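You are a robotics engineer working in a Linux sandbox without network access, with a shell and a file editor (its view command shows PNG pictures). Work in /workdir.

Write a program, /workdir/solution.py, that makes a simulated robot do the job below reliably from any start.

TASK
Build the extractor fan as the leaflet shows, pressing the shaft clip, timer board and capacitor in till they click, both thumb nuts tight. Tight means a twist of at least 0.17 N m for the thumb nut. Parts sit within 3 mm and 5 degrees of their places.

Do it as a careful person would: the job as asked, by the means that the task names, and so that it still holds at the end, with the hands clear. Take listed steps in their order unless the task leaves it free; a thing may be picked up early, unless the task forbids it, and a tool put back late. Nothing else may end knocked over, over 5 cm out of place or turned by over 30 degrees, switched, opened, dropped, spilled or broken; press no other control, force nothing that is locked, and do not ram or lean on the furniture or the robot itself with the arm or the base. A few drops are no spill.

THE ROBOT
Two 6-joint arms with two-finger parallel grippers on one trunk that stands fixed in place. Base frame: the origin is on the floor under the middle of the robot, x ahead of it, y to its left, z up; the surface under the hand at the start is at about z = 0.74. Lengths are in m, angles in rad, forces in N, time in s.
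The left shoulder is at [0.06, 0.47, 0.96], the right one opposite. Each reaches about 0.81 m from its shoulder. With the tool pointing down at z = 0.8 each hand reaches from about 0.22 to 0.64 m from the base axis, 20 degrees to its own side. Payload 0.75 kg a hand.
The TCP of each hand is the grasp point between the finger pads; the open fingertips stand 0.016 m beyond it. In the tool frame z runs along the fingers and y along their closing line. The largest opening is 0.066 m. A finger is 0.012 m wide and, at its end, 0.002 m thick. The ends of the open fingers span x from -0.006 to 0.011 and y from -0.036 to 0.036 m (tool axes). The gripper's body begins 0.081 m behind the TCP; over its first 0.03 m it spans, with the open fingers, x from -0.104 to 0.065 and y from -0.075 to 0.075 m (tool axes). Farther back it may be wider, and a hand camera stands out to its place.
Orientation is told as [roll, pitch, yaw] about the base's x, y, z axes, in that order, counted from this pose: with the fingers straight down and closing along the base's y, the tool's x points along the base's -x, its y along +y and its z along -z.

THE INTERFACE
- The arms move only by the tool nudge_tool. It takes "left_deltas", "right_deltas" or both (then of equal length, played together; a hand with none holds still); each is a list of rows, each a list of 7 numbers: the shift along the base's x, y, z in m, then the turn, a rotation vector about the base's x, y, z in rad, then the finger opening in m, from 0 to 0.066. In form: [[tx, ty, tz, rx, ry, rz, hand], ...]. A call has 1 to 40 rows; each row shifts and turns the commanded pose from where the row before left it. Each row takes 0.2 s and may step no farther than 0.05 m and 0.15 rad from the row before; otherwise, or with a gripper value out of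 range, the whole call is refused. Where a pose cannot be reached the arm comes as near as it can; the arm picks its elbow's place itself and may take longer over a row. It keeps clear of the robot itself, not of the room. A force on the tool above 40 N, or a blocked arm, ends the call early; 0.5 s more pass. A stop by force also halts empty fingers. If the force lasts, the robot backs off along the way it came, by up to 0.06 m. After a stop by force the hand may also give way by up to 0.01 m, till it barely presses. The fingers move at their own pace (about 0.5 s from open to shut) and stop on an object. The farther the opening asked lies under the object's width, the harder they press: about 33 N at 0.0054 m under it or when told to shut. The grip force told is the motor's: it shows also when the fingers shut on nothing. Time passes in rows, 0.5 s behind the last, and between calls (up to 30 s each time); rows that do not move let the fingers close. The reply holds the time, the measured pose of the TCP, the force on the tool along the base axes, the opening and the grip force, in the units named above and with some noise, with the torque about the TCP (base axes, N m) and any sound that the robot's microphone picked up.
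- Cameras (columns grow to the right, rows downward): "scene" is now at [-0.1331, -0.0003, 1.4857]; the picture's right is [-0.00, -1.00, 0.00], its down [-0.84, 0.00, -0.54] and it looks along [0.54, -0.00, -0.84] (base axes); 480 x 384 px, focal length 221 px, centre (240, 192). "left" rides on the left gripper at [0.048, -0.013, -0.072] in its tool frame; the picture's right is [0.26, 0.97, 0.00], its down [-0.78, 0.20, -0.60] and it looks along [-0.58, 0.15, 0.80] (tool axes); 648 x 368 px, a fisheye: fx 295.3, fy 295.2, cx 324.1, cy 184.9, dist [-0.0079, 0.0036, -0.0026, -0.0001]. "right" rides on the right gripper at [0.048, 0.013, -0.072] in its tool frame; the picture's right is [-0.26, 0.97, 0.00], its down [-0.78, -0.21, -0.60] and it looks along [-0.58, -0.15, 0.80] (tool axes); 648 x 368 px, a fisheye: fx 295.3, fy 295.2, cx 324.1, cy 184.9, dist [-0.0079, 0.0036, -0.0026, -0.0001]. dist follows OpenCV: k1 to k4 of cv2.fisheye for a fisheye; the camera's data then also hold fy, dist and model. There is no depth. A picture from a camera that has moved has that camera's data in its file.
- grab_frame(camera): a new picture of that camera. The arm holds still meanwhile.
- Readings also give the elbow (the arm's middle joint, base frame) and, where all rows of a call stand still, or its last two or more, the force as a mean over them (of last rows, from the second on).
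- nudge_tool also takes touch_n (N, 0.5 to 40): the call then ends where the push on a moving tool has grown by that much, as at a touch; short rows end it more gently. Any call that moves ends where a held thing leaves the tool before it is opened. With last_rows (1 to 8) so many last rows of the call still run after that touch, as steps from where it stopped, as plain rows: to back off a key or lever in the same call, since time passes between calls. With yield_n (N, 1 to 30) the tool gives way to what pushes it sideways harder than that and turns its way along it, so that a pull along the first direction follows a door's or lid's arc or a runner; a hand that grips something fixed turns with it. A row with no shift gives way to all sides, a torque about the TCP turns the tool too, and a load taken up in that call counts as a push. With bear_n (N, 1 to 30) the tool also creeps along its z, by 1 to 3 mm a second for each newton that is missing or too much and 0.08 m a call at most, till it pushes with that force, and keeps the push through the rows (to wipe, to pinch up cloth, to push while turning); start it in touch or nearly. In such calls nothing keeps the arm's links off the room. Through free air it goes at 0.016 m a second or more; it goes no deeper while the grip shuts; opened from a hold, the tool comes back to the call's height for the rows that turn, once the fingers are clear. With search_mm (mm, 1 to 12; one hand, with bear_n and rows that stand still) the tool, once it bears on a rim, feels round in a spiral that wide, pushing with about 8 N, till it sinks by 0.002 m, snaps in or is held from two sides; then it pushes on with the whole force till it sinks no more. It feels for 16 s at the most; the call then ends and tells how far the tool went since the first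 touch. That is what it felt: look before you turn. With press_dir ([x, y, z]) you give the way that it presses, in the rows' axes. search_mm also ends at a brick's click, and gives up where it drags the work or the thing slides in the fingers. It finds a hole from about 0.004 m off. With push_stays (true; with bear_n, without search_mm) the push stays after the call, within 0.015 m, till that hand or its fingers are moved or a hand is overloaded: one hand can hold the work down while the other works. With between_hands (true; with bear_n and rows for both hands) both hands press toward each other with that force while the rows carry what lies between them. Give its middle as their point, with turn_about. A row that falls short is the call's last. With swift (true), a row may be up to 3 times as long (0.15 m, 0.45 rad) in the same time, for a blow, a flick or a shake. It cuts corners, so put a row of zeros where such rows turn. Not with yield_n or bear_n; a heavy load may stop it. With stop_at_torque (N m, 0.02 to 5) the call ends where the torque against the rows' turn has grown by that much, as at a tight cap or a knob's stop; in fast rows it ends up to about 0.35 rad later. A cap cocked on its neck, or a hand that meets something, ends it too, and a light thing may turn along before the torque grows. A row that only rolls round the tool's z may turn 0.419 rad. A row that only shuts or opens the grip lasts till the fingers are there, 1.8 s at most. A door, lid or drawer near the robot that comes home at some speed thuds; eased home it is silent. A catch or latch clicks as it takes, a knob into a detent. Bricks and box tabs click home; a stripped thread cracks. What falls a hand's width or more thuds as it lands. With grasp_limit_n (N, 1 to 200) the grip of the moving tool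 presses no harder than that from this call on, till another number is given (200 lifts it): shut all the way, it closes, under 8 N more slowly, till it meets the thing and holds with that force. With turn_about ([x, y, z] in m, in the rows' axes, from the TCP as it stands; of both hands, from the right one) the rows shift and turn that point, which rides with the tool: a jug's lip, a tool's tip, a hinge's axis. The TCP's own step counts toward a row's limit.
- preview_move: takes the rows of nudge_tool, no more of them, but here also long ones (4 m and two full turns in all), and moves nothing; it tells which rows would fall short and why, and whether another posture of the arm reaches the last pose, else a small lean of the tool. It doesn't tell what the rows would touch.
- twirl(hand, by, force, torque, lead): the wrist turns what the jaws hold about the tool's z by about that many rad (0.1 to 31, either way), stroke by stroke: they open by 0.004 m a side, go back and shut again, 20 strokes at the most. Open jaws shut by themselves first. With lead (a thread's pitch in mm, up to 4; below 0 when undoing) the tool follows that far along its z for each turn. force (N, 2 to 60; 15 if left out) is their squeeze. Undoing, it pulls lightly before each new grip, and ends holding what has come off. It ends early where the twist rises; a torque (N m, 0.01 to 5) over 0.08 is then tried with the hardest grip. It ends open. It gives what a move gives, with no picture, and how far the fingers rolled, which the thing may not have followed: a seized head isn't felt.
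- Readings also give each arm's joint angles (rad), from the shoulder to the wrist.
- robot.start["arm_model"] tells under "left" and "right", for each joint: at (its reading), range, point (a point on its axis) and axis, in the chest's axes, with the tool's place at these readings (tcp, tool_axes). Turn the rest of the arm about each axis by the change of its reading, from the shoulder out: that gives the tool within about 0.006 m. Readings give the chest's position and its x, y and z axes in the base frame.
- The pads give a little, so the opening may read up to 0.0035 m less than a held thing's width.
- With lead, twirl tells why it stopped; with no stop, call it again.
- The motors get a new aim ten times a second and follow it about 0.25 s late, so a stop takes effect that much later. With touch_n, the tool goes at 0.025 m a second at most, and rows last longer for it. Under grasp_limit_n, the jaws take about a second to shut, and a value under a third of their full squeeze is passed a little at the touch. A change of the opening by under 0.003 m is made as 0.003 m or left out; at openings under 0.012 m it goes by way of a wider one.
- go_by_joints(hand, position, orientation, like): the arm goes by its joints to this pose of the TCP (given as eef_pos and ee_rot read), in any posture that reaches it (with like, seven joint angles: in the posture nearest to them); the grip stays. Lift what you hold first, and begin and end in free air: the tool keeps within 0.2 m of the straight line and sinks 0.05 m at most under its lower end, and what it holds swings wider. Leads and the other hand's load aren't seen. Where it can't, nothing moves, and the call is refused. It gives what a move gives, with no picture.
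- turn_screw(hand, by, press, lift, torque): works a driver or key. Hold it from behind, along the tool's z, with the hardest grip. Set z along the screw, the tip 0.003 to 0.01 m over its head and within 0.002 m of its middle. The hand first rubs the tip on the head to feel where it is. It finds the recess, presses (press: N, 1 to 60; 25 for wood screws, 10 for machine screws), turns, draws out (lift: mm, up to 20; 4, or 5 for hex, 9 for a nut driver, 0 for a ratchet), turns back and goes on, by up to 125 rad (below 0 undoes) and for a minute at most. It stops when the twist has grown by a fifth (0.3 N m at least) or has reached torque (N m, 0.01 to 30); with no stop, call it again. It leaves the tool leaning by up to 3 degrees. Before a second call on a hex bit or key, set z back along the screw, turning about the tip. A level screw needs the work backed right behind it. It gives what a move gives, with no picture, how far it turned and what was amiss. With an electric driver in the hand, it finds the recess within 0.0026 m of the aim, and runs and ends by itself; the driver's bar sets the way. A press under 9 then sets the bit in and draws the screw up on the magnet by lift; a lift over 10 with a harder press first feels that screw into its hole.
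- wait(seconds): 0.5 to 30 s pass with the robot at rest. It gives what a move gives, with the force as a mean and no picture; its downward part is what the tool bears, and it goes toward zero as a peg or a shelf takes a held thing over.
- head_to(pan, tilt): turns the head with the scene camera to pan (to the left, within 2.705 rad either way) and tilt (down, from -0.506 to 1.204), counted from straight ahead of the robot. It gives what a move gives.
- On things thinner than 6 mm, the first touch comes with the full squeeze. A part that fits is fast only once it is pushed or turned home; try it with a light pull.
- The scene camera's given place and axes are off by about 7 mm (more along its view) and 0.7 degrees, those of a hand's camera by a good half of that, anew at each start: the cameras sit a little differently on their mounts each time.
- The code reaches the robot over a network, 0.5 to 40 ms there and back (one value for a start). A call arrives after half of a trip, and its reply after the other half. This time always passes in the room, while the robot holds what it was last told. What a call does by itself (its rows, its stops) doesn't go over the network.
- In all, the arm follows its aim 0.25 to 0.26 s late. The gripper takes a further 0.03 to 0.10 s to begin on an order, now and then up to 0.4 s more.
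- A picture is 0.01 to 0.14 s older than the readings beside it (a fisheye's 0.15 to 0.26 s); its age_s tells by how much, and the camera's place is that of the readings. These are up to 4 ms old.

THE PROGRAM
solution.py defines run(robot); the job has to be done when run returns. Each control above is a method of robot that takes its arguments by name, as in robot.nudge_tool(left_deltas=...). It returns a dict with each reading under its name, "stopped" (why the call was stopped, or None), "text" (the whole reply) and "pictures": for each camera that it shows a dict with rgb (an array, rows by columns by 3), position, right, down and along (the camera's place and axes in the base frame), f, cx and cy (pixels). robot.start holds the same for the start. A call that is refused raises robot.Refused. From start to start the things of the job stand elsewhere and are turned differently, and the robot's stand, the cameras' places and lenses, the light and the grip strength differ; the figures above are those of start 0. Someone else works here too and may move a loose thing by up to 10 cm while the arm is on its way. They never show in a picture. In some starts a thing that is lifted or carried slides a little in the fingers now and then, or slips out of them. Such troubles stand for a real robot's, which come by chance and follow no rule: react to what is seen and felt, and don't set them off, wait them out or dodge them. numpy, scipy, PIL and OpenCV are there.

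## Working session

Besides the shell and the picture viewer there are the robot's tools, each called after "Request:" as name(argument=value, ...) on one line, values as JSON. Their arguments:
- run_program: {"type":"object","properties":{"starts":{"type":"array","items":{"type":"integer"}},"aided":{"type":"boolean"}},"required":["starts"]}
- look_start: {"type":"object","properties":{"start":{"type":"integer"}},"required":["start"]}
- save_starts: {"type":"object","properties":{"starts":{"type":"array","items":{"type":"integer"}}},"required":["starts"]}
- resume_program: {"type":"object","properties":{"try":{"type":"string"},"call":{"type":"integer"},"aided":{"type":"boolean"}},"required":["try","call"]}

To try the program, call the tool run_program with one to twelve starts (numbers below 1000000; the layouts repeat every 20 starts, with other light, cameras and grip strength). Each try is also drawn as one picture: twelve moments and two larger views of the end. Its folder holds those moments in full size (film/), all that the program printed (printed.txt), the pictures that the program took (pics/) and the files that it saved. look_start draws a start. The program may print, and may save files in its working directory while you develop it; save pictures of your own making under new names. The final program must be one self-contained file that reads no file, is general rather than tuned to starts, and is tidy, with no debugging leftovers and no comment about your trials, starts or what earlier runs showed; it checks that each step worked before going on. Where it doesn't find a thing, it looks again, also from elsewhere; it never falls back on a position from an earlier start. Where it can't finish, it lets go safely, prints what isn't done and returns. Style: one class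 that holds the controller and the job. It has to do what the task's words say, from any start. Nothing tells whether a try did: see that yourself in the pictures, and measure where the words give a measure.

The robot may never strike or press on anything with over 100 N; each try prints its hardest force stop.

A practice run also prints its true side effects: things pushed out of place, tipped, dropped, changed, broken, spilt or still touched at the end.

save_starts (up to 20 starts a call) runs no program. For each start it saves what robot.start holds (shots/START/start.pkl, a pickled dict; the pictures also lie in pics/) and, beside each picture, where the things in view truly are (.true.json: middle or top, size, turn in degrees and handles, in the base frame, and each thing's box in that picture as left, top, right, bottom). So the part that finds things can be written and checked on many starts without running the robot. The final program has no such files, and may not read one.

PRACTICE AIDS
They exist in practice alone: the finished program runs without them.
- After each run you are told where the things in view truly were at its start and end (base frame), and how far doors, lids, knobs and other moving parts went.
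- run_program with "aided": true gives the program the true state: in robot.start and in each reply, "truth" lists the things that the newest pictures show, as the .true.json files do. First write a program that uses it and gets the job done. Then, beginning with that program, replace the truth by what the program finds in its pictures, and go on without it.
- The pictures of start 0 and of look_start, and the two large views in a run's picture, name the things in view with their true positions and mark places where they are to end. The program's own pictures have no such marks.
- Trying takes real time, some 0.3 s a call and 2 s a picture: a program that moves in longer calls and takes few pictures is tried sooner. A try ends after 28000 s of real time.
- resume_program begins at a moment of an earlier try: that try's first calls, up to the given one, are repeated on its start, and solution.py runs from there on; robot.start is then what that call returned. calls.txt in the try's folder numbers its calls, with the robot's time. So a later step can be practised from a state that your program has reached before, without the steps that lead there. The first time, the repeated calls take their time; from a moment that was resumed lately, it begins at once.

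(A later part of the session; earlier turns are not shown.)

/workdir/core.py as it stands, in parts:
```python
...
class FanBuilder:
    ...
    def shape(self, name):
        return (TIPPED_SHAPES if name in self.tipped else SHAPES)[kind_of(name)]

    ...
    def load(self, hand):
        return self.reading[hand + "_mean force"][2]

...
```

Request:
run_program(starts=[2000,2001,2002,2003,2004,2005,2006,2007,2008,2009,2010,2011], aided=false)

```text
start 2000: the program ran to its end; ended at 1891 s after 1134 calls; force stops 0; side effects: none; picture: runs/062_start2000/film.png
truly, at the start (base frame, m): fan housing middle [0.628, 0.126, 0.782], turned 81.0 degrees; draught flap middle [0.514, -0.051, 0.781], turned -96.0 degrees; rubber motor mount middle [0.423, 0.221, 0.748], turned -94.0 degrees; fan motor middle [0.38, 0.08, 0.763], turned 76.0 degrees; blue impeller middle [0.449, 0.456, 0.75], turned -55.0 degrees; grey inlet ring middle [0.617, 0.58, 0.747], turned -163.0 degrees; round lint filter middle [0.344, -0.171, 0.747], turned 98.0 degrees; grille cover middle [0.612, -0.231, 0.76], turned -12.0 degrees; red shaft clip middle [0.434, 0.374, 0.746], turned -164.0 degrees; timer board middle [0.555, -0.055, 0.779], turned 174.0 degrees; capacitor middle [0.43, -0.06, 0.752], turned 105.0 degrees; thumb nut middle [0.507, 0.338, 0.747], turned -108.0 degrees; thumb nut middle [0.453, 0.126, 0.747], turned 91.0 degrees; small slotted holder middle [0.536, -0.053, 0.756], turned -96.0 degrees
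truly, at the end (base frame, m): fan housing middle [0.318, 0.057, 0.782], turned -116.0 degrees; draught flap middle [0.387, 0.077, 0.775], turned -116.0 degrees; grey inlet ring middle [0.317, 0.082, 0.797], turned 129.0 degrees; round lint filter middle [0.317, 0.082, 0.8], turned 59.0 degrees; grille cover middle [0.307, 0.061, 0.806], turned 64.0 degrees; timer board middle [0.249, 0.017, 0.775], turned -116.0 degrees; thumb nut middle [0.286, 0.155, 0.819], turned 102.0 degrees; thumb nut middle [0.329, -0.032, 0.819], turned 66.0 degrees
The fan is built.

start 2001: the program ran to its end; ended at 2039 s after 1232 calls; force stops 0; side effects: none; picture: runs/062_start2001/film.png
truly, at the start (base frame, m): fan housing middle [0.401, 0.12, 0.782], turned -175.0 degrees; draught flap middle [0.393, -0.191, 0.781], turned -95.0 degrees; rubber motor mount middle [0.499, 0.345, 0.748], turned -124.0 degrees; fan motor middle [0.4, 0.259, 0.763], turned -134.0 degrees; blue impeller middle [0.552, 0.454, 0.75], turned 95.0 degrees; grey inlet ring middle [0.642, 0.314, 0.747], turned -145.0 degrees; round lint filter middle [0.374, -0.336, 0.747], turned 148.0 degrees; grille cover middle [0.719, -0.295, 0.76], turned 7.0 degrees; red shaft clip middle [0.588, 0.073, 0.746], turned -47.0 degrees; timer board middle [0.435, -0.194, 0.779], turned 175.0 degrees; capacitor middle [0.443, -0.021, 0.752], turned 121.0 degrees; thumb nut middle [0.58, -0.006, 0.747], turned 18.0 degrees; thumb nut middle [0.618, -0.062, 0.747], turned -153.0 degrees; small slotted holder middle [0.416, -0.193, 0.756], turned -95.0 degrees
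truly, at the end (base frame, m): fan housing middle [0.331, 0.049, 0.782], turned -123.0 degrees; draught flap middle [0.401, 0.06, 0.775], turned -123.0 degrees; grey inlet ring middle [0.333, 0.075, 0.797], turned 171.0 degrees; round lint filter middle [0.333, 0.075, 0.8], turned -95.0 degrees; grille cover middle [0.321, 0.055, 0.806], turned 56.0 degrees; timer board middle [0.257, 0.019, 0.775], turned -123.0 degrees; thumb nut middle [0.312, 0.151, 0.819], turned -65.0 degrees; thumb nut middle [0.33, -0.04, 0.819], turned -142.0 degrees; small slotted holder middle [0.414, -0.193, 0.756], turned -96.0 degrees
The fan is built.

start 2002: the program ran to its end; ended at 2178 s after 1273 calls; force stops 0; side effects: none; picture: runs/062_start2002/film.png
truly, at the start (base frame, m): fan housing middle [0.569, 0.069, 0.782], turned 173.0 degrees; draught flap middle [0.328, -0.082, 0.781], turned -80.0 degrees; rubber motor mount middle [0.421, 0.556, 0.748], turned -167.0 degrees; fan motor middle [0.346, 0.06, 0.763], turned -61.0 degrees; blue impeller middle [0.474, 0.275, 0.75], turned -14.0 degrees; grey inlet ring middle [0.623, 0.284, 0.747], turned -105.0 degrees; round lint filter middle [0.467, -0.237, 0.747], turned 7.0 degrees; grille cover middle [0.608, -0.149, 0.76], turned 92.0 degrees; red shaft clip middle [0.341, 0.226, 0.746], turned 76.0 degrees; timer board middle [0.369, -0.075, 0.779], turned -170.0 degrees; capacitor middle [0.469, -0.134, 0.752], turned 127.0 degrees; thumb nut middle [0.455, 0.368, 0.747], turned -41.0 degrees; thumb nut middle [0.361, 0.391, 0.747], turned 2.0 degrees; small slotted holder middle [0.351, -0.078, 0.756], turned -80.0 degrees
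truly, at the end (base frame, m): fan housing middle [0.326, 0.079, 0.782], turned -2.0 degrees; grey inlet ring middle [0.303, 0.069, 0.797], turned -157.0 degrees; round lint filter middle [0.303, 0.069, 0.8], turned 20.0 degrees; grille cover middle [0.325, 0.068, 0.806], turned 178.0 degrees; thumb nut middle [0.402, 0.126, 0.819], turned 173.0 degrees; thumb nut middle [0.249, 0.01, 0.819], turned -139.0 degrees
truly, parts that move: oak table power points switch turns from -7 (shut) to 7 (open) degrees: -7 at the start, -7 to -7 on the way, -7 at the end
The fan is built.

start 2003: the program ran to its end; ended at 1966 s after 1181 calls; force stops 0; side effects: none; picture: runs/062_start2003/film.png
truly, at the start (base frame, m): fan housing middle [0.544, 0.019, 0.782], turned 1.0 degrees; draught flap middle [0.443, -0.133, 0.781], turned -110.0 degrees; rubber motor mount middle [0.649, 0.166, 0.748], turned 73.0 degrees; fan motor middle [0.428, 0.225, 0.763], turned -176.0 degrees; blue impeller middle [0.475, 0.511, 0.75], turned 50.0 degrees; grey inlet ring middle [0.708, 0.339, 0.747], turned -125.0 degrees; round lint filter middle [0.271, -0.177, 0.747], turned -128.0 degrees; grille cover middle [0.558, -0.356, 0.76], turned -76.0 degrees; red shaft clip middle [0.312, 0.255, 0.746], turned -174.0 degrees; timer board middle [0.483, -0.147, 0.779], turned 160.0 degrees; capacitor middle [0.312, -0.318, 0.752], turned -105.0 degrees; thumb nut middle [0.49, 0.174, 0.747], turned 31.0 degrees; thumb nut middle [0.546, 0.326, 0.747], turned -94.0 degrees; small slotted holder middle [0.465, -0.14, 0.756], turned -110.0 degrees
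truly, at the end (base frame, m): fan housing middle [0.327, 0.025, 0.782], turned -125.0 degrees; draught flap middle [0.398, 0.035, 0.775], turned -125.0 degrees; grey inlet ring middle [0.331, 0.05, 0.797], turned 155.0 degrees; round lint filter middle [0.33, 0.049, 0.8], turned 167.0 degrees; grille cover middle [0.318, 0.032, 0.806], turned 55.0 degrees; timer board middle [0.252, -0.003, 0.775], turned -125.0 degrees; thumb nut middle [0.312, 0.127, 0.819], turned -105.0 degrees; thumb nut middle [0.324, -0.065, 0.819], turned 118.0 degrees
The fan is built.

start 2004: the program ran to its end; ended at 2013 s after 1206 calls; force stops 0; side effects: none; picture: runs/062_start2004/film.png
truly, at the start (base frame, m): fan housing middle [0.468, 0.135, 0.782], turned -99.0 degrees; draught flap middle [0.444, -0.093, 0.781], turned -80.0 degrees; rubber motor mount middle [0.562, 0.4, 0.748], turned -88.0 degrees; fan motor middle [0.444, 0.346, 0.763], turned -174.0 degrees; blue impeller middle [0.36, 0.479, 0.75], turned -27.0 degrees; grey inlet ring middle [0.67, 0.18, 0.747], turned -167.0 degrees; round lint filter middle [0.367, -0.24, 0.747], turned -122.0 degrees; grille cover middle [0.636, -0.203, 0.76], turned 81.0 degrees; timer board middle [0.485, -0.085, 0.779], turned -170.0 degrees; capacitor middle [0.621, -0.04, 0.752], turned 24.0 degrees; thumb nut middle [0.484, 0.0, 0.747], turned -145.0 degrees; thumb nut middle [0.471, 0.433, 0.747], turned 31.0 degrees; yellow brush barrel middle [0.378, -1.042, 0.769], turned -90.0 degrees
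truly, at the end (base frame, m): fan housing middle [0.336, 0.042, 0.782], turned -166.0 degrees; grey inlet ring middle [0.355, 0.058, 0.797], turned 134.0 degrees; round lint filter middle [0.354, 0.059, 0.8], turned -168.0 degrees; grille cover middle [0.334, 0.053, 0.806], turned -166.0 degrees; timer board middle [0.262, 0.071, 0.775], turned -166.0 degrees; thumb nut middle [0.392, 0.129, 0.819], turned 55.0 degrees; thumb nut middle [0.275, -0.023, 0.819], turned -114.0 degrees
The fan is built.

start 2005: the program ran to its end; ended at 2052 s after 1229 calls; force stops 0; side effects: none; picture: runs/062_start2005/film.png
truly, at the start (base frame, m): fan housing middle [0.514, 0.131, 0.782], turned -83.0 degrees; draught flap middle [0.402, -0.097, 0.781], turned -110.0 degrees; rubber motor mount middle [0.67, 0.155, 0.748], turned 138.0 degrees; fan motor middle [0.421, 0.298, 0.763], turned -83.0 degrees; blue impeller middle [0.362, 0.473, 0.75], turned -32.0 degrees; grey inlet ring middle [0.691, 0.418, 0.747], turned 93.0 degrees; round lint filter middle [0.304, -0.238, 0.747], turned -105.0 degrees; grille cover middle [0.621, -0.087, 0.76], turned 95.0 degrees; red shaft clip middle [0.385, 0.099, 0.746], turned -160.0 degrees; timer board middle [0.441, -0.112, 0.779], turned 160.0 degrees; capacitor middle [0.44, -0.306, 0.752], turned 49.0 degrees; thumb nut middle [0.453, -0.012, 0.747], turned -68.0 degrees; thumb nut middle [0.672, 0.222, 0.747], turned -43.0 degrees; small slotted holder middle [0.424, -0.105, 0.756], turned -110.0 degrees
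truly, at the end (base frame, m): fan housing middle [0.323, 0.062, 0.782], turned -117.0 degrees; draught flap middle [0.391, 0.082, 0.775], turned -117.0 degrees; grey inlet ring middle [0.323, 0.088, 0.797], turned 85.0 degrees; round lint filter middle [0.323, 0.089, 0.8], turned 6.0 degrees; grille cover middle [0.312, 0.068, 0.806], turned 63.0 degrees; timer board middle [0.253, 0.025, 0.775], turned -117.0 degrees; thumb nut middle [0.293, 0.162, 0.819], turned 170.0 degrees; thumb nut middle [0.332, -0.026, 0.819], turned 171.0 degrees
The fan is built.

start 2006: the program ran to its end; ended at 2188 s after 1298 calls; force stops 0; side effects: none; picture: runs/062_start2006/film.png
truly, at the start (base frame, m): fan housing middle [0.567, 0.04, 0.782], turned 171.0 degrees; draught flap middle [0.361, -0.107, 0.781], turned -80.0 degrees; rubber motor mount middle [0.411, 0.171, 0.748], turned -71.0 degrees; fan motor middle [0.412, -0.002, 0.763], turned -32.0 degrees; blue impeller middle [0.582, 0.301, 0.75], turned 109.0 degrees; grey inlet ring middle [0.404, 0.286, 0.747], turned -178.0 degrees; round lint filter middle [0.365, -0.203, 0.747], turned 11.0 degrees; grille cover middle [0.678, -0.242, 0.76], turned -91.0 degrees; red shaft clip middle [0.708, 0.18, 0.746], turned -160.0 degrees; timer board middle [0.402, -0.099, 0.779], turned -170.0 degrees; capacitor middle [0.413, -0.285, 0.752], turned -10.0 degrees; thumb nut middle [0.455, 0.427, 0.747], turned -128.0 degrees; small slotted holder middle [0.384, -0.103, 0.756], turned -80.0 degrees
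truly, at the end (base frame, m): fan housing middle [0.339, 0.047, 0.782], turned -169.0 degrees; grey inlet ring middle [0.359, 0.062, 0.797], turned 165.0 degrees; round lint filter middle [0.358, 0.062, 0.8], turned -46.0 degrees; grille cover middle [0.338, 0.058, 0.806], turned 11.0 degrees; timer board middle [0.267, 0.079, 0.775], turned -169.0 degrees; thumb nut middle [0.4, 0.131, 0.819], turned 57.0 degrees; thumb nut middle [0.275, -0.015, 0.819], turned -73.0 degrees
The fan is built.

start 2007: the program ran to its end; ended at 1961 s after 1158 calls; force stops 0; side effects: none; picture: runs/062_start2007/film.png
truly, at the start (base frame, m): fan housing middle [0.61, 0.189, 0.782], turned -110.0 degrees; draught flap middle [0.462, -0.09, 0.781], turned -70.0 degrees; rubber motor mount middle [0.42, 0.261, 0.748], turned 81.0 degrees; fan motor middle [0.406, 0.34, 0.763], turned -106.0 degrees; blue impeller middle [0.468, 0.553, 0.75], turned -145.0 degrees; grey inlet ring middle [0.656, 0.543, 0.747], turned 96.0 degrees; round lint filter middle [0.553, -0.336, 0.747], turned -32.0 degrees; grille cover middle [0.696, -0.098, 0.76], turned -63.0 degrees; red shaft clip middle [0.423, 0.063, 0.746], turned -35.0 degrees; timer board middle [0.501, -0.076, 0.779], turned -160.0 degrees; capacitor middle [0.539, -0.214, 0.752], turned -1.0 degrees; thumb nut middle [0.592, 0.377, 0.747], turned -145.0 degrees; thumb nut middle [0.481, 0.446, 0.747], turned -125.0 degrees; small slotted holder middle [0.483, -0.082, 0.756], turned -70.0 degrees
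truly, at the end (base frame, m): fan housing middle [0.317, 0.028, 0.782], turned -165.0 degrees; grey inlet ring middle [0.336, 0.044, 0.797], turned 37.0 degrees; round lint filter middle [0.336, 0.044, 0.8], turned -93.0 degrees; grille cover middle [0.314, 0.039, 0.806], turned 15.0 degrees; timer board middle [0.242, 0.055, 0.775], turned -165.0 degrees; thumb nut middle [0.371, 0.117, 0.819], turned 67.0 degrees; thumb nut middle [0.257, -0.038, 0.819], turned 55.0 degrees
The fan is built.

start 2008: the program ran to its end; ended at 2059 s after 1221 calls; force stops 0; side effects: none; picture: runs/062_start2008/film.png
truly, at the start (base frame, m): fan housing middle [0.401, 0.252, 0.782], turned -180.0 degrees; draught flap middle [0.321, 0.003, 0.781], turned -76.0 degrees; rubber motor mount middle [0.56, -0.009, 0.748], turned -149.0 degrees; fan motor middle [0.593, 0.334, 0.763], turned -105.0 degrees; blue impeller middle [0.342, 0.457, 0.75], turned 92.0 degrees; grey inlet ring middle [0.67, 0.49, 0.747], turned -176.0 degrees; round lint filter middle [0.361, -0.195, 0.747], turned -109.0 degrees; grille cover middle [0.608, -0.191, 0.76], turned -80.0 degrees; red shaft clip middle [0.61, 0.623, 0.746], turned -156.0 degrees; timer board middle [0.361, 0.013, 0.779], turned -166.0 degrees; capacitor middle [0.46, -0.103, 0.752], turned -54.0 degrees; thumb nut middle [0.442, 0.121, 0.747], turned 45.0 degrees; small slotted holder middle [0.343, 0.009, 0.756], turned -76.0 degrees
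truly, at the end (base frame, m): fan housing middle [0.31, 0.145, 0.782], turned 13.0 degrees; grey inlet ring middle [0.29, 0.129, 0.797], turned 107.0 degrees; round lint filter middle [0.29, 0.129, 0.8], turned -172.0 degrees; grille cover middle [0.312, 0.133, 0.806], turned 13.0 degrees; timer board middle [0.384, 0.115, 0.775], turned 13.0 degrees; capacitor middle [0.365, 0.172, 0.771], turned -47.0 degrees; thumb nut middle [0.253, 0.058, 0.819], turned -130.0 degrees; thumb nut middle [0.371, 0.209, 0.819], turned -17.0 degrees
The fan is built.

start 2009: the program ran to its end; ended at 1084 s after 563 calls; force stops 5, the hardest at 52 N; side effects: wf housing is still touched; picture: runs/062_start2009/film.png
truly, at the start (base frame, m): fan housing middle [0.549, 0.06, 0.782], turned -93.0 degrees; draught flap middle [0.492, -0.111, 0.781], turned -97.0 degrees; rubber motor mount middle [0.377, 0.158, 0.748], turned -21.0 degrees; fan motor middle [0.346, 0.273, 0.763], turned 63.0 degrees; blue impeller middle [0.332, 0.399, 0.75], turned -13.0 degrees; grey inlet ring middle [0.6, 0.423, 0.747], turned 115.0 degrees; round lint filter middle [0.37, -0.05, 0.747], turned 127.0 degrees; grille cover middle [0.701, -0.212, 0.76], turned 156.0 degrees; red shaft clip middle [0.536, 0.279, 0.746], turned -71.0 degrees; timer board middle [0.533, -0.116, 0.779], turned 173.0 degrees; capacitor middle [0.521, -0.339, 0.752], turned -31.0 degrees; thumb nut middle [0.348, 0.068, 0.747], turned 84.0 degrees; thumb nut middle [0.432, 0.357, 0.747], turned 178.0 degrees; small slotted holder middle [0.514, -0.114, 0.756], turned -97.0 degrees
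truly, at the end (base frame, m): fan housing middle [0.29, -0.032, 0.824], turned -45.0 degrees; draught flap middle [0.288, 0.039, 0.817], turned -45.0 degrees; grey inlet ring middle [0.6, 0.423, 0.747], turned 115.0 degrees; round lint filter middle [0.358, -0.234, 0.747], turned 111.0 degrees; grille cover middle [0.71, -0.193, 0.76], turned 148.0 degrees; thumb nut middle [0.348, 0.068, 0.747], turned 84.0 degrees
The right hand could not withdraw: the arm did not get through
Stopped: no hand gets at the board or at its place. Not done: fitting the board, fitting the capacitor, fitting the ring, fitting the filter, fitting the cover, fitting the nut 1, fitting the nut 2, getting both nuts tight.

start 2010: the program ran to its end; ended at 1966 s after 1173 calls; force stops 0; side effects: none; picture: runs/062_start2010/film.png
truly, at the start (base frame, m): fan housing middle [0.593, 0.178, 0.782], turned 72.0 degrees; draught flap middle [0.379, -0.013, 0.781], turned -92.0 degrees; rubber motor mount middle [0.577, 0.478, 0.748], turned 37.0 degrees; fan motor middle [0.576, 0.379, 0.763], turned -114.0 degrees; blue impeller middle [0.471, 0.631, 0.75], turned 17.0 degrees; grey inlet ring middle [0.626, 0.599, 0.747], turned 113.0 degrees; round lint filter middle [0.353, -0.221, 0.747], turned -95.0 degrees; grille cover middle [0.635, -0.125, 0.76], turned 80.0 degrees; red shaft clip middle [0.694, 0.322, 0.746], turned 151.0 degrees; timer board middle [0.421, -0.014, 0.779], turned 178.0 degrees; capacitor middle [0.515, 0.019, 0.752], turned -168.0 degrees; thumb nut middle [0.216, 0.324, 0.747], turned -79.0 degrees; thumb nut middle [0.447, 0.277, 0.747], turned -147.0 degrees; small slotted holder middle [0.402, -0.013, 0.756], turned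 -92.0 degrees
truly, at the end (base frame, m): fan housing middle [0.322, 0.129, 0.782], turned 27.0 degrees; grey inlet ring middle [0.307, 0.109, 0.797], turned -66.0 degrees; round lint filter middle [0.308, 0.11, 0.8], turned -153.0 degrees; grille cover middle [0.327, 0.118, 0.806], turned 27.0 degrees; capacitor middle [0.369, 0.169, 0.771], turned 175.0 degrees; thumb nut middle [0.288, 0.031, 0.819], turned -90.0 degrees; thumb nut middle [0.367, 0.206, 0.819], turned 101.0 degrees
The fan is built.

start 2011: the program ran to its end; ended at 2042 s after 1230 calls; force stops 0; side effects: none; picture: runs/062_start2011/film.png
truly, at the start (base frame, m): fan housing middle [0.517, 0.221, 0.782], turned 15.0 degrees; draught flap middle [0.413, -0.159, 0.781], turned -96.0 degrees; rubber motor mount middle [0.284, -0.043, 0.748], turned -161.0 degrees; fan motor middle [0.335, 0.144, 0.763], turned 82.0 degrees; blue impeller middle [0.32, 0.239, 0.75], turned -100.0 degrees; grey inlet ring middle [0.303, 0.423, 0.747], turned -72.0 degrees; round lint filter middle [0.331, -0.239, 0.747], turned -49.0 degrees; grille cover middle [0.602, -0.212, 0.76], turned -95.0 degrees; red shaft clip middle [0.49, 0.034, 0.746], turned -142.0 degrees; timer board middle [0.454, -0.163, 0.779], turned 174.0 degrees; capacitor middle [0.641, -0.027, 0.752], turned 98.0 degrees; thumb nut middle [0.521, 0.362, 0.747], turned 23.0 degrees; small slotted holder middle [0.435, -0.161, 0.756], turned -96.0 degrees
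truly, at the end (base frame, m): fan housing middle [0.341, -0.02, 0.782], turned -169.0 degrees; draught flap middle [0.398, -0.062, 0.775], turned -169.0 degrees; grey inlet ring middle [0.36, -0.004, 0.797], turned -119.0 degrees; round lint filter middle [0.36, -0.003, 0.8], turned -23.0 degrees; grille cover middle [0.339, -0.009, 0.806], turned -169.0 degrees; timer board middle [0.268, 0.013, 0.775], turned -169.0 degrees; thumb nut middle [0.402, 0.064, 0.819], turned -117.0 degrees; thumb nut middle [0.276, -0.081, 0.819], turned -80.0 degrees
The fan is built.
```

View /workdir/runs/062_start2009/film.png

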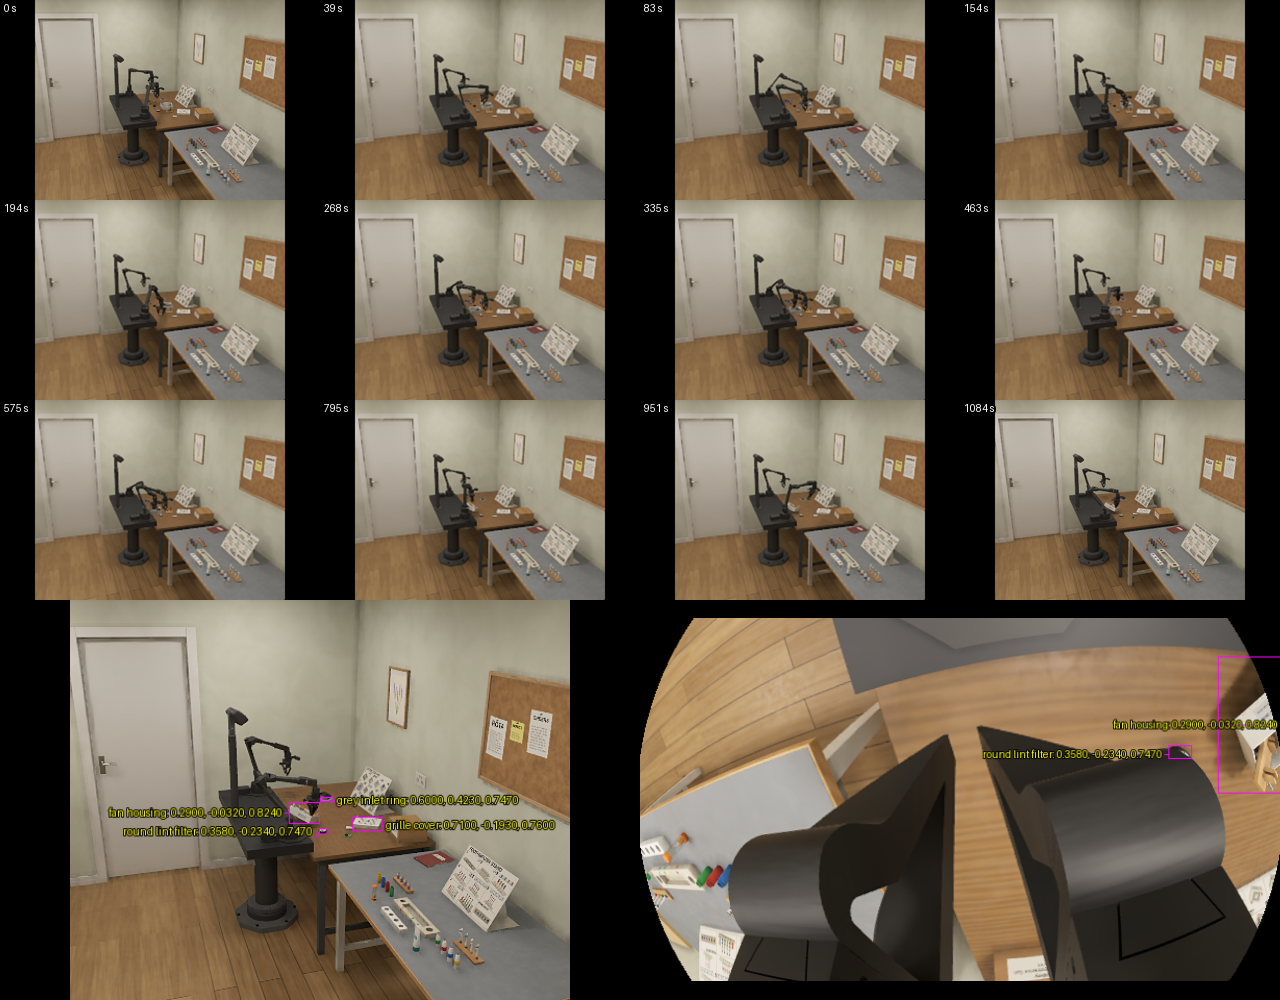

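```bash
cd /workdir; ls runs/062_start2009; ls runs/062_start2009/pics | wc -l; cat runs/062_start2009/printed.txt; grep -n -i "stop" runs/062_start2009/calls.txt | cut -c1-250; tail -n 100 runs/062_start2009/calls.txt | cut -c1-200; cat dv.py
```

```text
calls.txt
film
film.png
pics
printed.txt
solution.py
246
The right hand could not withdraw: the arm did not get through
Stopped: no hand gets at the board or at its place. Not done: fitting the board, fitting the capacitor, fitting the ring, fitting the filter, fitting the cover, fitting the nut 1, fitting the nut 2, getting both nuts tight.
464 761.8 s nudge_tool
465 763.1 s nudge_tool
466 764.1 s nudge_tool
467 765.4 s nudge_tool
468 766.7 s nudge_tool
469 767.8 s nudge_tool
470 769.0 s nudge_tool
471 770.1 s nudge_tool
472 771.2 s nudge_tool
473 772.3 s nudge_tool
474 773.5 s nudge_tool
475 773.5 s grab_frame
476 778.0 s nudge_tool
477 778.1 s grab_frame
478 784.0 s nudge_tool
479 784.0 s grab_frame
480 795.4 s nudge_tool
481 795.4 s grab_frame
482 811.3 s nudge_tool
483 811.3 s grab_frame
484 813.9 s nudge_tool
485 813.9 s grab_frame
486 816.5 s nudge_tool
487 816.5 s grab_frame
488 818.8 s nudge_tool
489 818.8 s grab_frame
490 821.6 s nudge_tool
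491 821.6 s grab_frame
492 824.2 s nudge_tool
493 824.2 s grab_frame
494 851.5 s nudge_tool
495 855.8 s nudge_tool
496 855.8 s grab_frame
497 857.6 s nudge_tool
498 860.1 s nudge_tool
499 860.1 s grab_frame
500 862.5 s nudge_tool
501 862.5 s grab_frame
502 864.8 s nudge_tool
503 864.8 s grab_frame
504 867.6 s nudge_tool
505 867.6 s grab_frame
506 870.2 s nudge_tool
507 870.2 s grab_frame
508 902.5 s nudge_tool
509 907.2 s nudge_tool
510 907.2 s grab_frame
511 910.3 s nudge_tool
512 912.2 s nudge_tool
513 912.2 s grab_frame
514 920.0 s nudge_tool
515 920.0 s grab_frame
516 928.8 s nudge_tool
517 928.8 s grab_frame
518 943.7 s nudge_tool
519 943.8 s grab_frame
520 946.1 s nudge_tool
521 946.1 s grab_frame
522 948.7 s nudge_tool
523 948.7 s grab_frame
524 951.0 s nudge_tool
525 951.0 s grab_frame
526 953.8 s nudge_tool
527 953.8 s grab_frame
528 956.4 s nudge_tool
529 956.4 s grab_frame
530 988.9 s nudge_tool
531 993.2 s nudge_tool
532 993.2 s grab_frame
533 995.2 s nudge_tool
534 997.7 s nudge_tool
535 997.7 s grab_frame
536 1000.1 s nudge_tool
537 1000.1 s grab_frame
538 1002.4 s nudge_tool
539 1002.4 s grab_frame
540 1005.0 s nudge_tool
541 1005.0 s grab_frame
542 1007.5 s nudge_tool
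543 1007.6 s grab_frame
544 1039.9 s nudge_tool
545 1044.4 s nudge_tool
546 1047.5 s nudge_tool
547 1048.6 s nudge_tool
548 1050.7 s nudge_tool
549 1052.0 s nudge_tool
550 1054.0 s nudge_tool
551 1054.7 s nudge_tool
552 1057.9 s nudge_tool
553 1059.5 s nudge_tool
554 1060.8 s nudge_tool
555 1061.9 s nudge_tool
556 1063.0 s nudge_tool
557 1066.3 s nudge_tool
558 1069.9 s nudge_tool
559 1071.0 s nudge_tool
560 1072.9 s nudge_tool
561 1077.9 s nudge_tool
562 1081.6 s nudge_tool
563 1084.2 s nudge_tool
"dev helpers for offline work"
import pickle,sys,json,glob,cv2,numpy as np
from core import *
import core
np.set_printoptions(precision=2,suppress=True,linewidth=200)
class FakeRobot:
    def __init__(s,start): s.start=pickle.load(open(f'shots/{start%20}/start.pkl','rb'))
def load(run):
    d=pickle.load(open(f'runs/{run}/views.pkl','rb'))
    for f in sorted(glob.glob(f'runs/{run}/views[23].pkl')): d['views']+=pickle.load(open(f,'rb'))
    b=FanBuilder(FakeRobot(int(run.split('start')[1])))
    b.chain=d['chain']; b.mount=d['mount']; b.zero=d['zero']; b.mount_error=d['merr']
    for v in d['views']:
        v['rgb']=cv2.imdecode(v['jpg'],1); v['fingers']=fingers(v['width'])
    return b,d['views']
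def feat(v):
    if 'features' not in v: v['features']=features(v['rgb']); v['tints'],v['shown']=tints(v)
    return v
def overlay(v,items,scale=2,crop=None,blockers=()):
    im=cv2.resize(v['rgb'][...,::-1],None,fx=scale,fy=scale,interpolation=cv2.INTER_CUBIC)
    allp=[]
    for k,(shape,place) in enumerate(items):
        e=visible_edges(v,shape,place,blockers)
        p=project(v['lens'],apply(inv(v['camera']),e[:,:3])); allp.append(p)
        for u in (p+0.5)*scale-0.5: cv2.circle(im,(int(u[0]*16),int(u[1]*16)),12,[(0,0,255),(0,255,0),(255,0,255)][k%3],-1,cv2.LINE_AA,4)
    if crop is not None:
        c=np.vstack(allp).mean(0)*scale if crop is not None and len(np.vstack(allp)) else np.array([324,184])*scale
        im=cv2.getRectSubPix(im,(crop[0],crop[1]),(float(c[0]),float(c[1])))
    return im[::-1,::-1]
def montage(ims,cols,name='pics/m.png'):
    h=max(i.shape[0] for i in ims); w=max(i.shape[1] for i in ims)
    rows=(len(ims)+cols-1)//cols; M=np.zeros((rows*h,cols*w,3),np.uint8)
    for k,i in enumerate(ims): M[k//cols*h:k//cols*h+i.shape[0],k%cols*w:k%cols*w+i.shape[1]]=i
    cv2.imwrite(name,M)
def ortho(v,T,z,xr,yr,s=4,grid=10):
    xs=np.arange(xr[0],xr[1],1/s); ys=np.arange(yr[1],yr[0],-1/s); X,Y=np.meshgrid(xs,ys)
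    P=apply(inv(v['camera'])@T,np.dstack([X,Y,np.full_like(X,z)]).reshape(-1,3)); u=project(v['lens'],P).reshape(X.shape+(2,)).astype(np.float32)
    im=cv2.remap(v['rgb'][...,::-1].copy(),u,None,cv2.INTER_CUBIC)
    if grid:
        for x in range(int(np.ceil(xr[0]/grid))*grid,int(xr[1]),grid):
            for y in range(int(np.ceil(yr[0]/grid))*grid,int(yr[1]),grid): cv2.circle(im,(int((x-xr[0])*s),int((yr[1]-y)*s)),3 if x==0 or y==0 else 1,(0,0,255),-1)
    return im
def show(run,ns,scale=0.9,cols=2,crop=None,name='pics/m.png'):
    b,V=load(run); ims=[]
    for v in V:
        if v['n'] in ns:
            im=np.ascontiguousarray(overlay(v,[(SHAPES[kind_of(n)],T) for n,T in v.get('fits',[])],scale,crop if v.get('fits') else None) if v.get('fits') or not crop else cv2.getRectSubPix(overlay(v,[],scale),crop,(324*scale,184*scale)))
            cv2.putText(im,str(v['n']),(3,15),0,.55,(0,255,255),2); ims.append(im)
    montage(ims,cols,name)
if __name__=='__main__':
    a=sys.argv; show(a[1],eval(a[2]),*map(eval,a[3:]))
```

```bash
cd /workdir; ls runs/062_start2009/pics | grep png | tr '\n' ' '; echo; cat runs/062_start2009/pics/$(ls runs/062_start2009/pics | grep json | tail -1); ls runs/062_start2009/film; grep -n grab runs/062_start2009/calls.txt | awk '{print $1,$2}' | tr '\n' ';'
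```

```text
000_left.png 000_right.png 000_scene.png 004_left.png 006_left.png 008_left.png 011_left.png 013_left.png 016_left.png 020_right.png 022_right.png 024_right.png 027_right.png 029_right.png 032_right.png 036_left.png 039_left.png 041_left.png 044_left.png 046_left.png 049_left.png 051_left.png 054_left.png 059_right.png 061_right.png 064_right.png 066_right.png 068_right.png 071_right.png 073_right.png 075_right.png 078_right.png 081_right.png 084_right.png 089_right.png 096_right.png 098_right.png 116_left.png 121_left.png 130_left.png 132_left.png 147_left.png 149_left.png 151_left.png 154_left.png 156_left.png 161_right.png 163_right.png 165_right.png 167_right.png 170_right.png 173_left.png 179_left.png 187_left.png 190_left.png 199_left.png 221_left.png 224_right.png 241_right.png 243_right.png 259_right.png 261_right.png 264_right.png 269_right.png 274_right.png 276_right.png 284_right.png 287_right.png 320_right.png 324_left.png 329_left.png 337_left.png 339_left.png 348_left.png 384_left.png 386_left.png 389_left.png 396_left.png 398_left.png 406_left.png 429_left.png 431_left.png 436_left.png 441_left.png 444_left.png 457_left.png 483_left.png 486_right.png 491_right.png 499_right.png 502_right.png 520_right.png 522_right.png 524_right.png 527_right.png 529_right.png 531_right.png 533_right.png 535_right.png 537_right.png 539_right.png 543_left.png 546_left.png 548_left.png 550_left.png 552_left.png 554_left.png 558_right.png 561_right.png 563_right.png 565_right.png 567_right.png 569_right.png 571_right.png 574_right.png 576_right.png 578_right.png 581_left.png 584_left.png 586_left.png 589_left.png 591_left.png 593_left.png 
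{"position": [0.2661, 0.4858, 1.1294], "right": [-0.188, 0.9821, 0.0074], "down": [0.9128, 0.1719, 0.3705], "along": [0.3625, 0.0764, -0.9288], "f": 295.3, "cx": 324.1, "cy": 184.9, "fy": 295.2, "dist": [-0.0079, 0.0036, -0.0026, -0.0001], "model": "fisheye", "age_s": 0.21}00_0s.png
01_39s.png
02_83s.png
03_154s.png
04_194s.png
05_268s.png
06_335s.png
07_463s.png
08_575s.png
09_795s.png
10_951s.png
11_1084s.png
3:3 7.3;5:5 9.9;7:7 12.2;9:9 14.6;11:11 17.4;13:13 19.9;16:16 26.7;18:18 29.2;20:20 31.6;22:22 34.0;24:24 36.7;26:26 39.3;29:29 65.0;31:31 68.0;33:33 71.7;35:35 74.7;37:37 77.2;39:39 83.1;41:41 86.0;43:43 88.5;46:46 98.9;48:48 101.8;50:50 105.2;52:52 107.7;54:54 110.3;56:56 114.8;58:58 117.5;60:60 120.1;62:62 153.6;64:64 162.8;66:66 174.1;71:71 178.7;77:77 186.1;79:79 189.2;94:94 215.7;99:99 220.7;107:107 231.4;109:109 237.0;122:122 255.7;124:124 259.5;126:126 264.0;128:128 268.3;130:130 271.9;134:134 283.9;136:136 288.1;138:138 293.3;140:140 296.9;142:142 301.5;145:145 315.9;150:150 321.0;158:158 331.1;160:160 335.0;169:169 344.8;189:189 372.8;192:192 383.8;208:208 407.5;210:210 413.1;225:225 434.6;227:227 436.0;229:229 438.9;234:234 443.9;239:239 450.1;241:241 453.3;249:249 461.6;251:251 463.5;283:283 508.5;286:286 517.5;291:291 522.5;299:299 532.5;301:301 537.6;309:309 546.1;344:344 594.2;346:346 599.7;349:349 602.5;355:355 609.9;357:357 615.2;365:365 623.7;387:387 654.4;389:389 659.6;394:394 664.3;399:399 670.5;401:401 675.4;414:414 689.3;439:439 721.1;442:442 732.7;447:447 737.8;455:455 747.4;457:457 752.8;475:475 773.5;477:477 778.1;479:479 784.0;481:481 795.4;483:483 811.3;485:485 813.9;487:487 816.5;489:489 818.8;491:491 821.6;493:493 824.2;496:496 855.8;499:499 860.1;501:501 862.5;503:503 864.8;505:505 867.6;507:507 870.2;510:510 907.2;513:513 912.2;515:515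 920.0;517:517 928.8;519:519 943.8;521:521 946.1;523:523 948.7;525:525 951.0;527:527 953.8;529:529 956.4;532:532 993.2;535:535 997.7;537:537 1000.1;539:539 1002.4;541:541 1005.0;543:543 1007.6;
```

```bash
cd /workdir; cat > pv.py <<'E'
import sys,glob,cv2,numpy as np,json
run=sys.argv[1]; want=eval(sys.argv[2]); sc=float(sys.argv[3]); cols=int(sys.argv[4])
calls=[int(l.split()[0]) for l in open(f'runs/{run}/calls.txt') if 'grab' in l]
pics=sorted((p for p in glob.glob(f'runs/{run}/pics/*.png') if '/000_' not in p),key=lambda p:int(p.split('/')[-1].split('_')[0]))
print(len(calls),len(pics))
ims=[]
for c,p in zip(calls,pics):
    if c in want:
        im=cv2.resize(cv2.imread(p),None,fx=sc,fy=sc,interpolation=cv2.INTER_CUBIC)[::-1,::-1].copy()
        cv2.putText(im,f"{c} {p.split('/')[-1]}",(3,15),0,.55,(0,255,255),2); ims.append(im)
        print(c,p,json.load(open(p[:-3]+'json'))['position'])
h,w=ims[0].shape[:2]; rows=(len(ims)+cols-1)//cols; M=np.zeros((rows*h,cols*w,3),np.uint8)
for k,i in enumerate(ims): M[k//cols*h:k//cols*h+h,k%cols*w:k%cols*w+w]=i
cv2.imwrite('pics/m.png',M)
E
python3 pv.py 062_start2009 "(439,442,447,455,457,475,477,479)" 1 2; sed -n 436,477p runs/062_start2009/calls.txt | tr '\n' ';'
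```

```text
120 120
439 runs/062_start2009/pics/483_left.png [0.2995, -0.0015, 0.9269]
442 runs/062_start2009/pics/486_right.png [0.5552, -0.0884, 0.9037]
447 runs/062_start2009/pics/491_right.png [0.5613, -0.0923, 0.905]
455 runs/062_start2009/pics/499_right.png [0.5621, -0.0889, 0.914]
457 runs/062_start2009/pics/502_right.png [0.2504, -0.1192, 0.9587]
475 runs/062_start2009/pics/520_right.png [0.2499, -0.1201, 0.9035]
477 runs/062_start2009/pics/522_right.png [0.3047, -0.1223, 1.0088]
479 runs/062_start2009/pics/524_right.png [0.3584, -0.151, 1.0358]
436 718.4 s nudge_tool;437 719.8 s nudge_tool;438 721.1 s nudge_tool;439 721.1 s grab_frame;440 726.8 s nudge_tool;441 732.7 s nudge_tool;442 732.7 s grab_frame;443 734.4 s nudge_tool;444 735.5 s nudge_tool;445 736.6 s nudge_tool;446 737.8 s nudge_tool;447 737.8 s grab_frame;448 739.4 s nudge_tool;449 740.6 s nudge_tool;450 741.7 s nudge_tool;451 742.8 s nudge_tool;452 743.9 s nudge_tool;453 745.2 s nudge_tool;454 747.4 s nudge_tool;455 747.4 s grab_frame;456 752.8 s nudge_tool;457 752.8 s grab_frame;458 755.0 s nudge_tool;459 756.3 s nudge_tool;460 757.4 s nudge_tool;461 758.7 s nudge_tool;462 759.5 s nudge_tool;463 760.9 s nudge_tool;464 761.8 s nudge_tool;465 763.1 s nudge_tool;466 764.1 s nudge_tool;467 765.4 s nudge_tool;468 766.7 s nudge_tool;469 767.8 s nudge_tool;470 769.0 s nudge_tool;471 770.1 s nudge_tool;472 771.2 s nudge_tool;473 772.3 s nudge_tool;474 773.5 s nudge_tool;475 773.5 s grab_frame;476 778.0 s nudge_tool;477 778.1 s grab_frame;
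```

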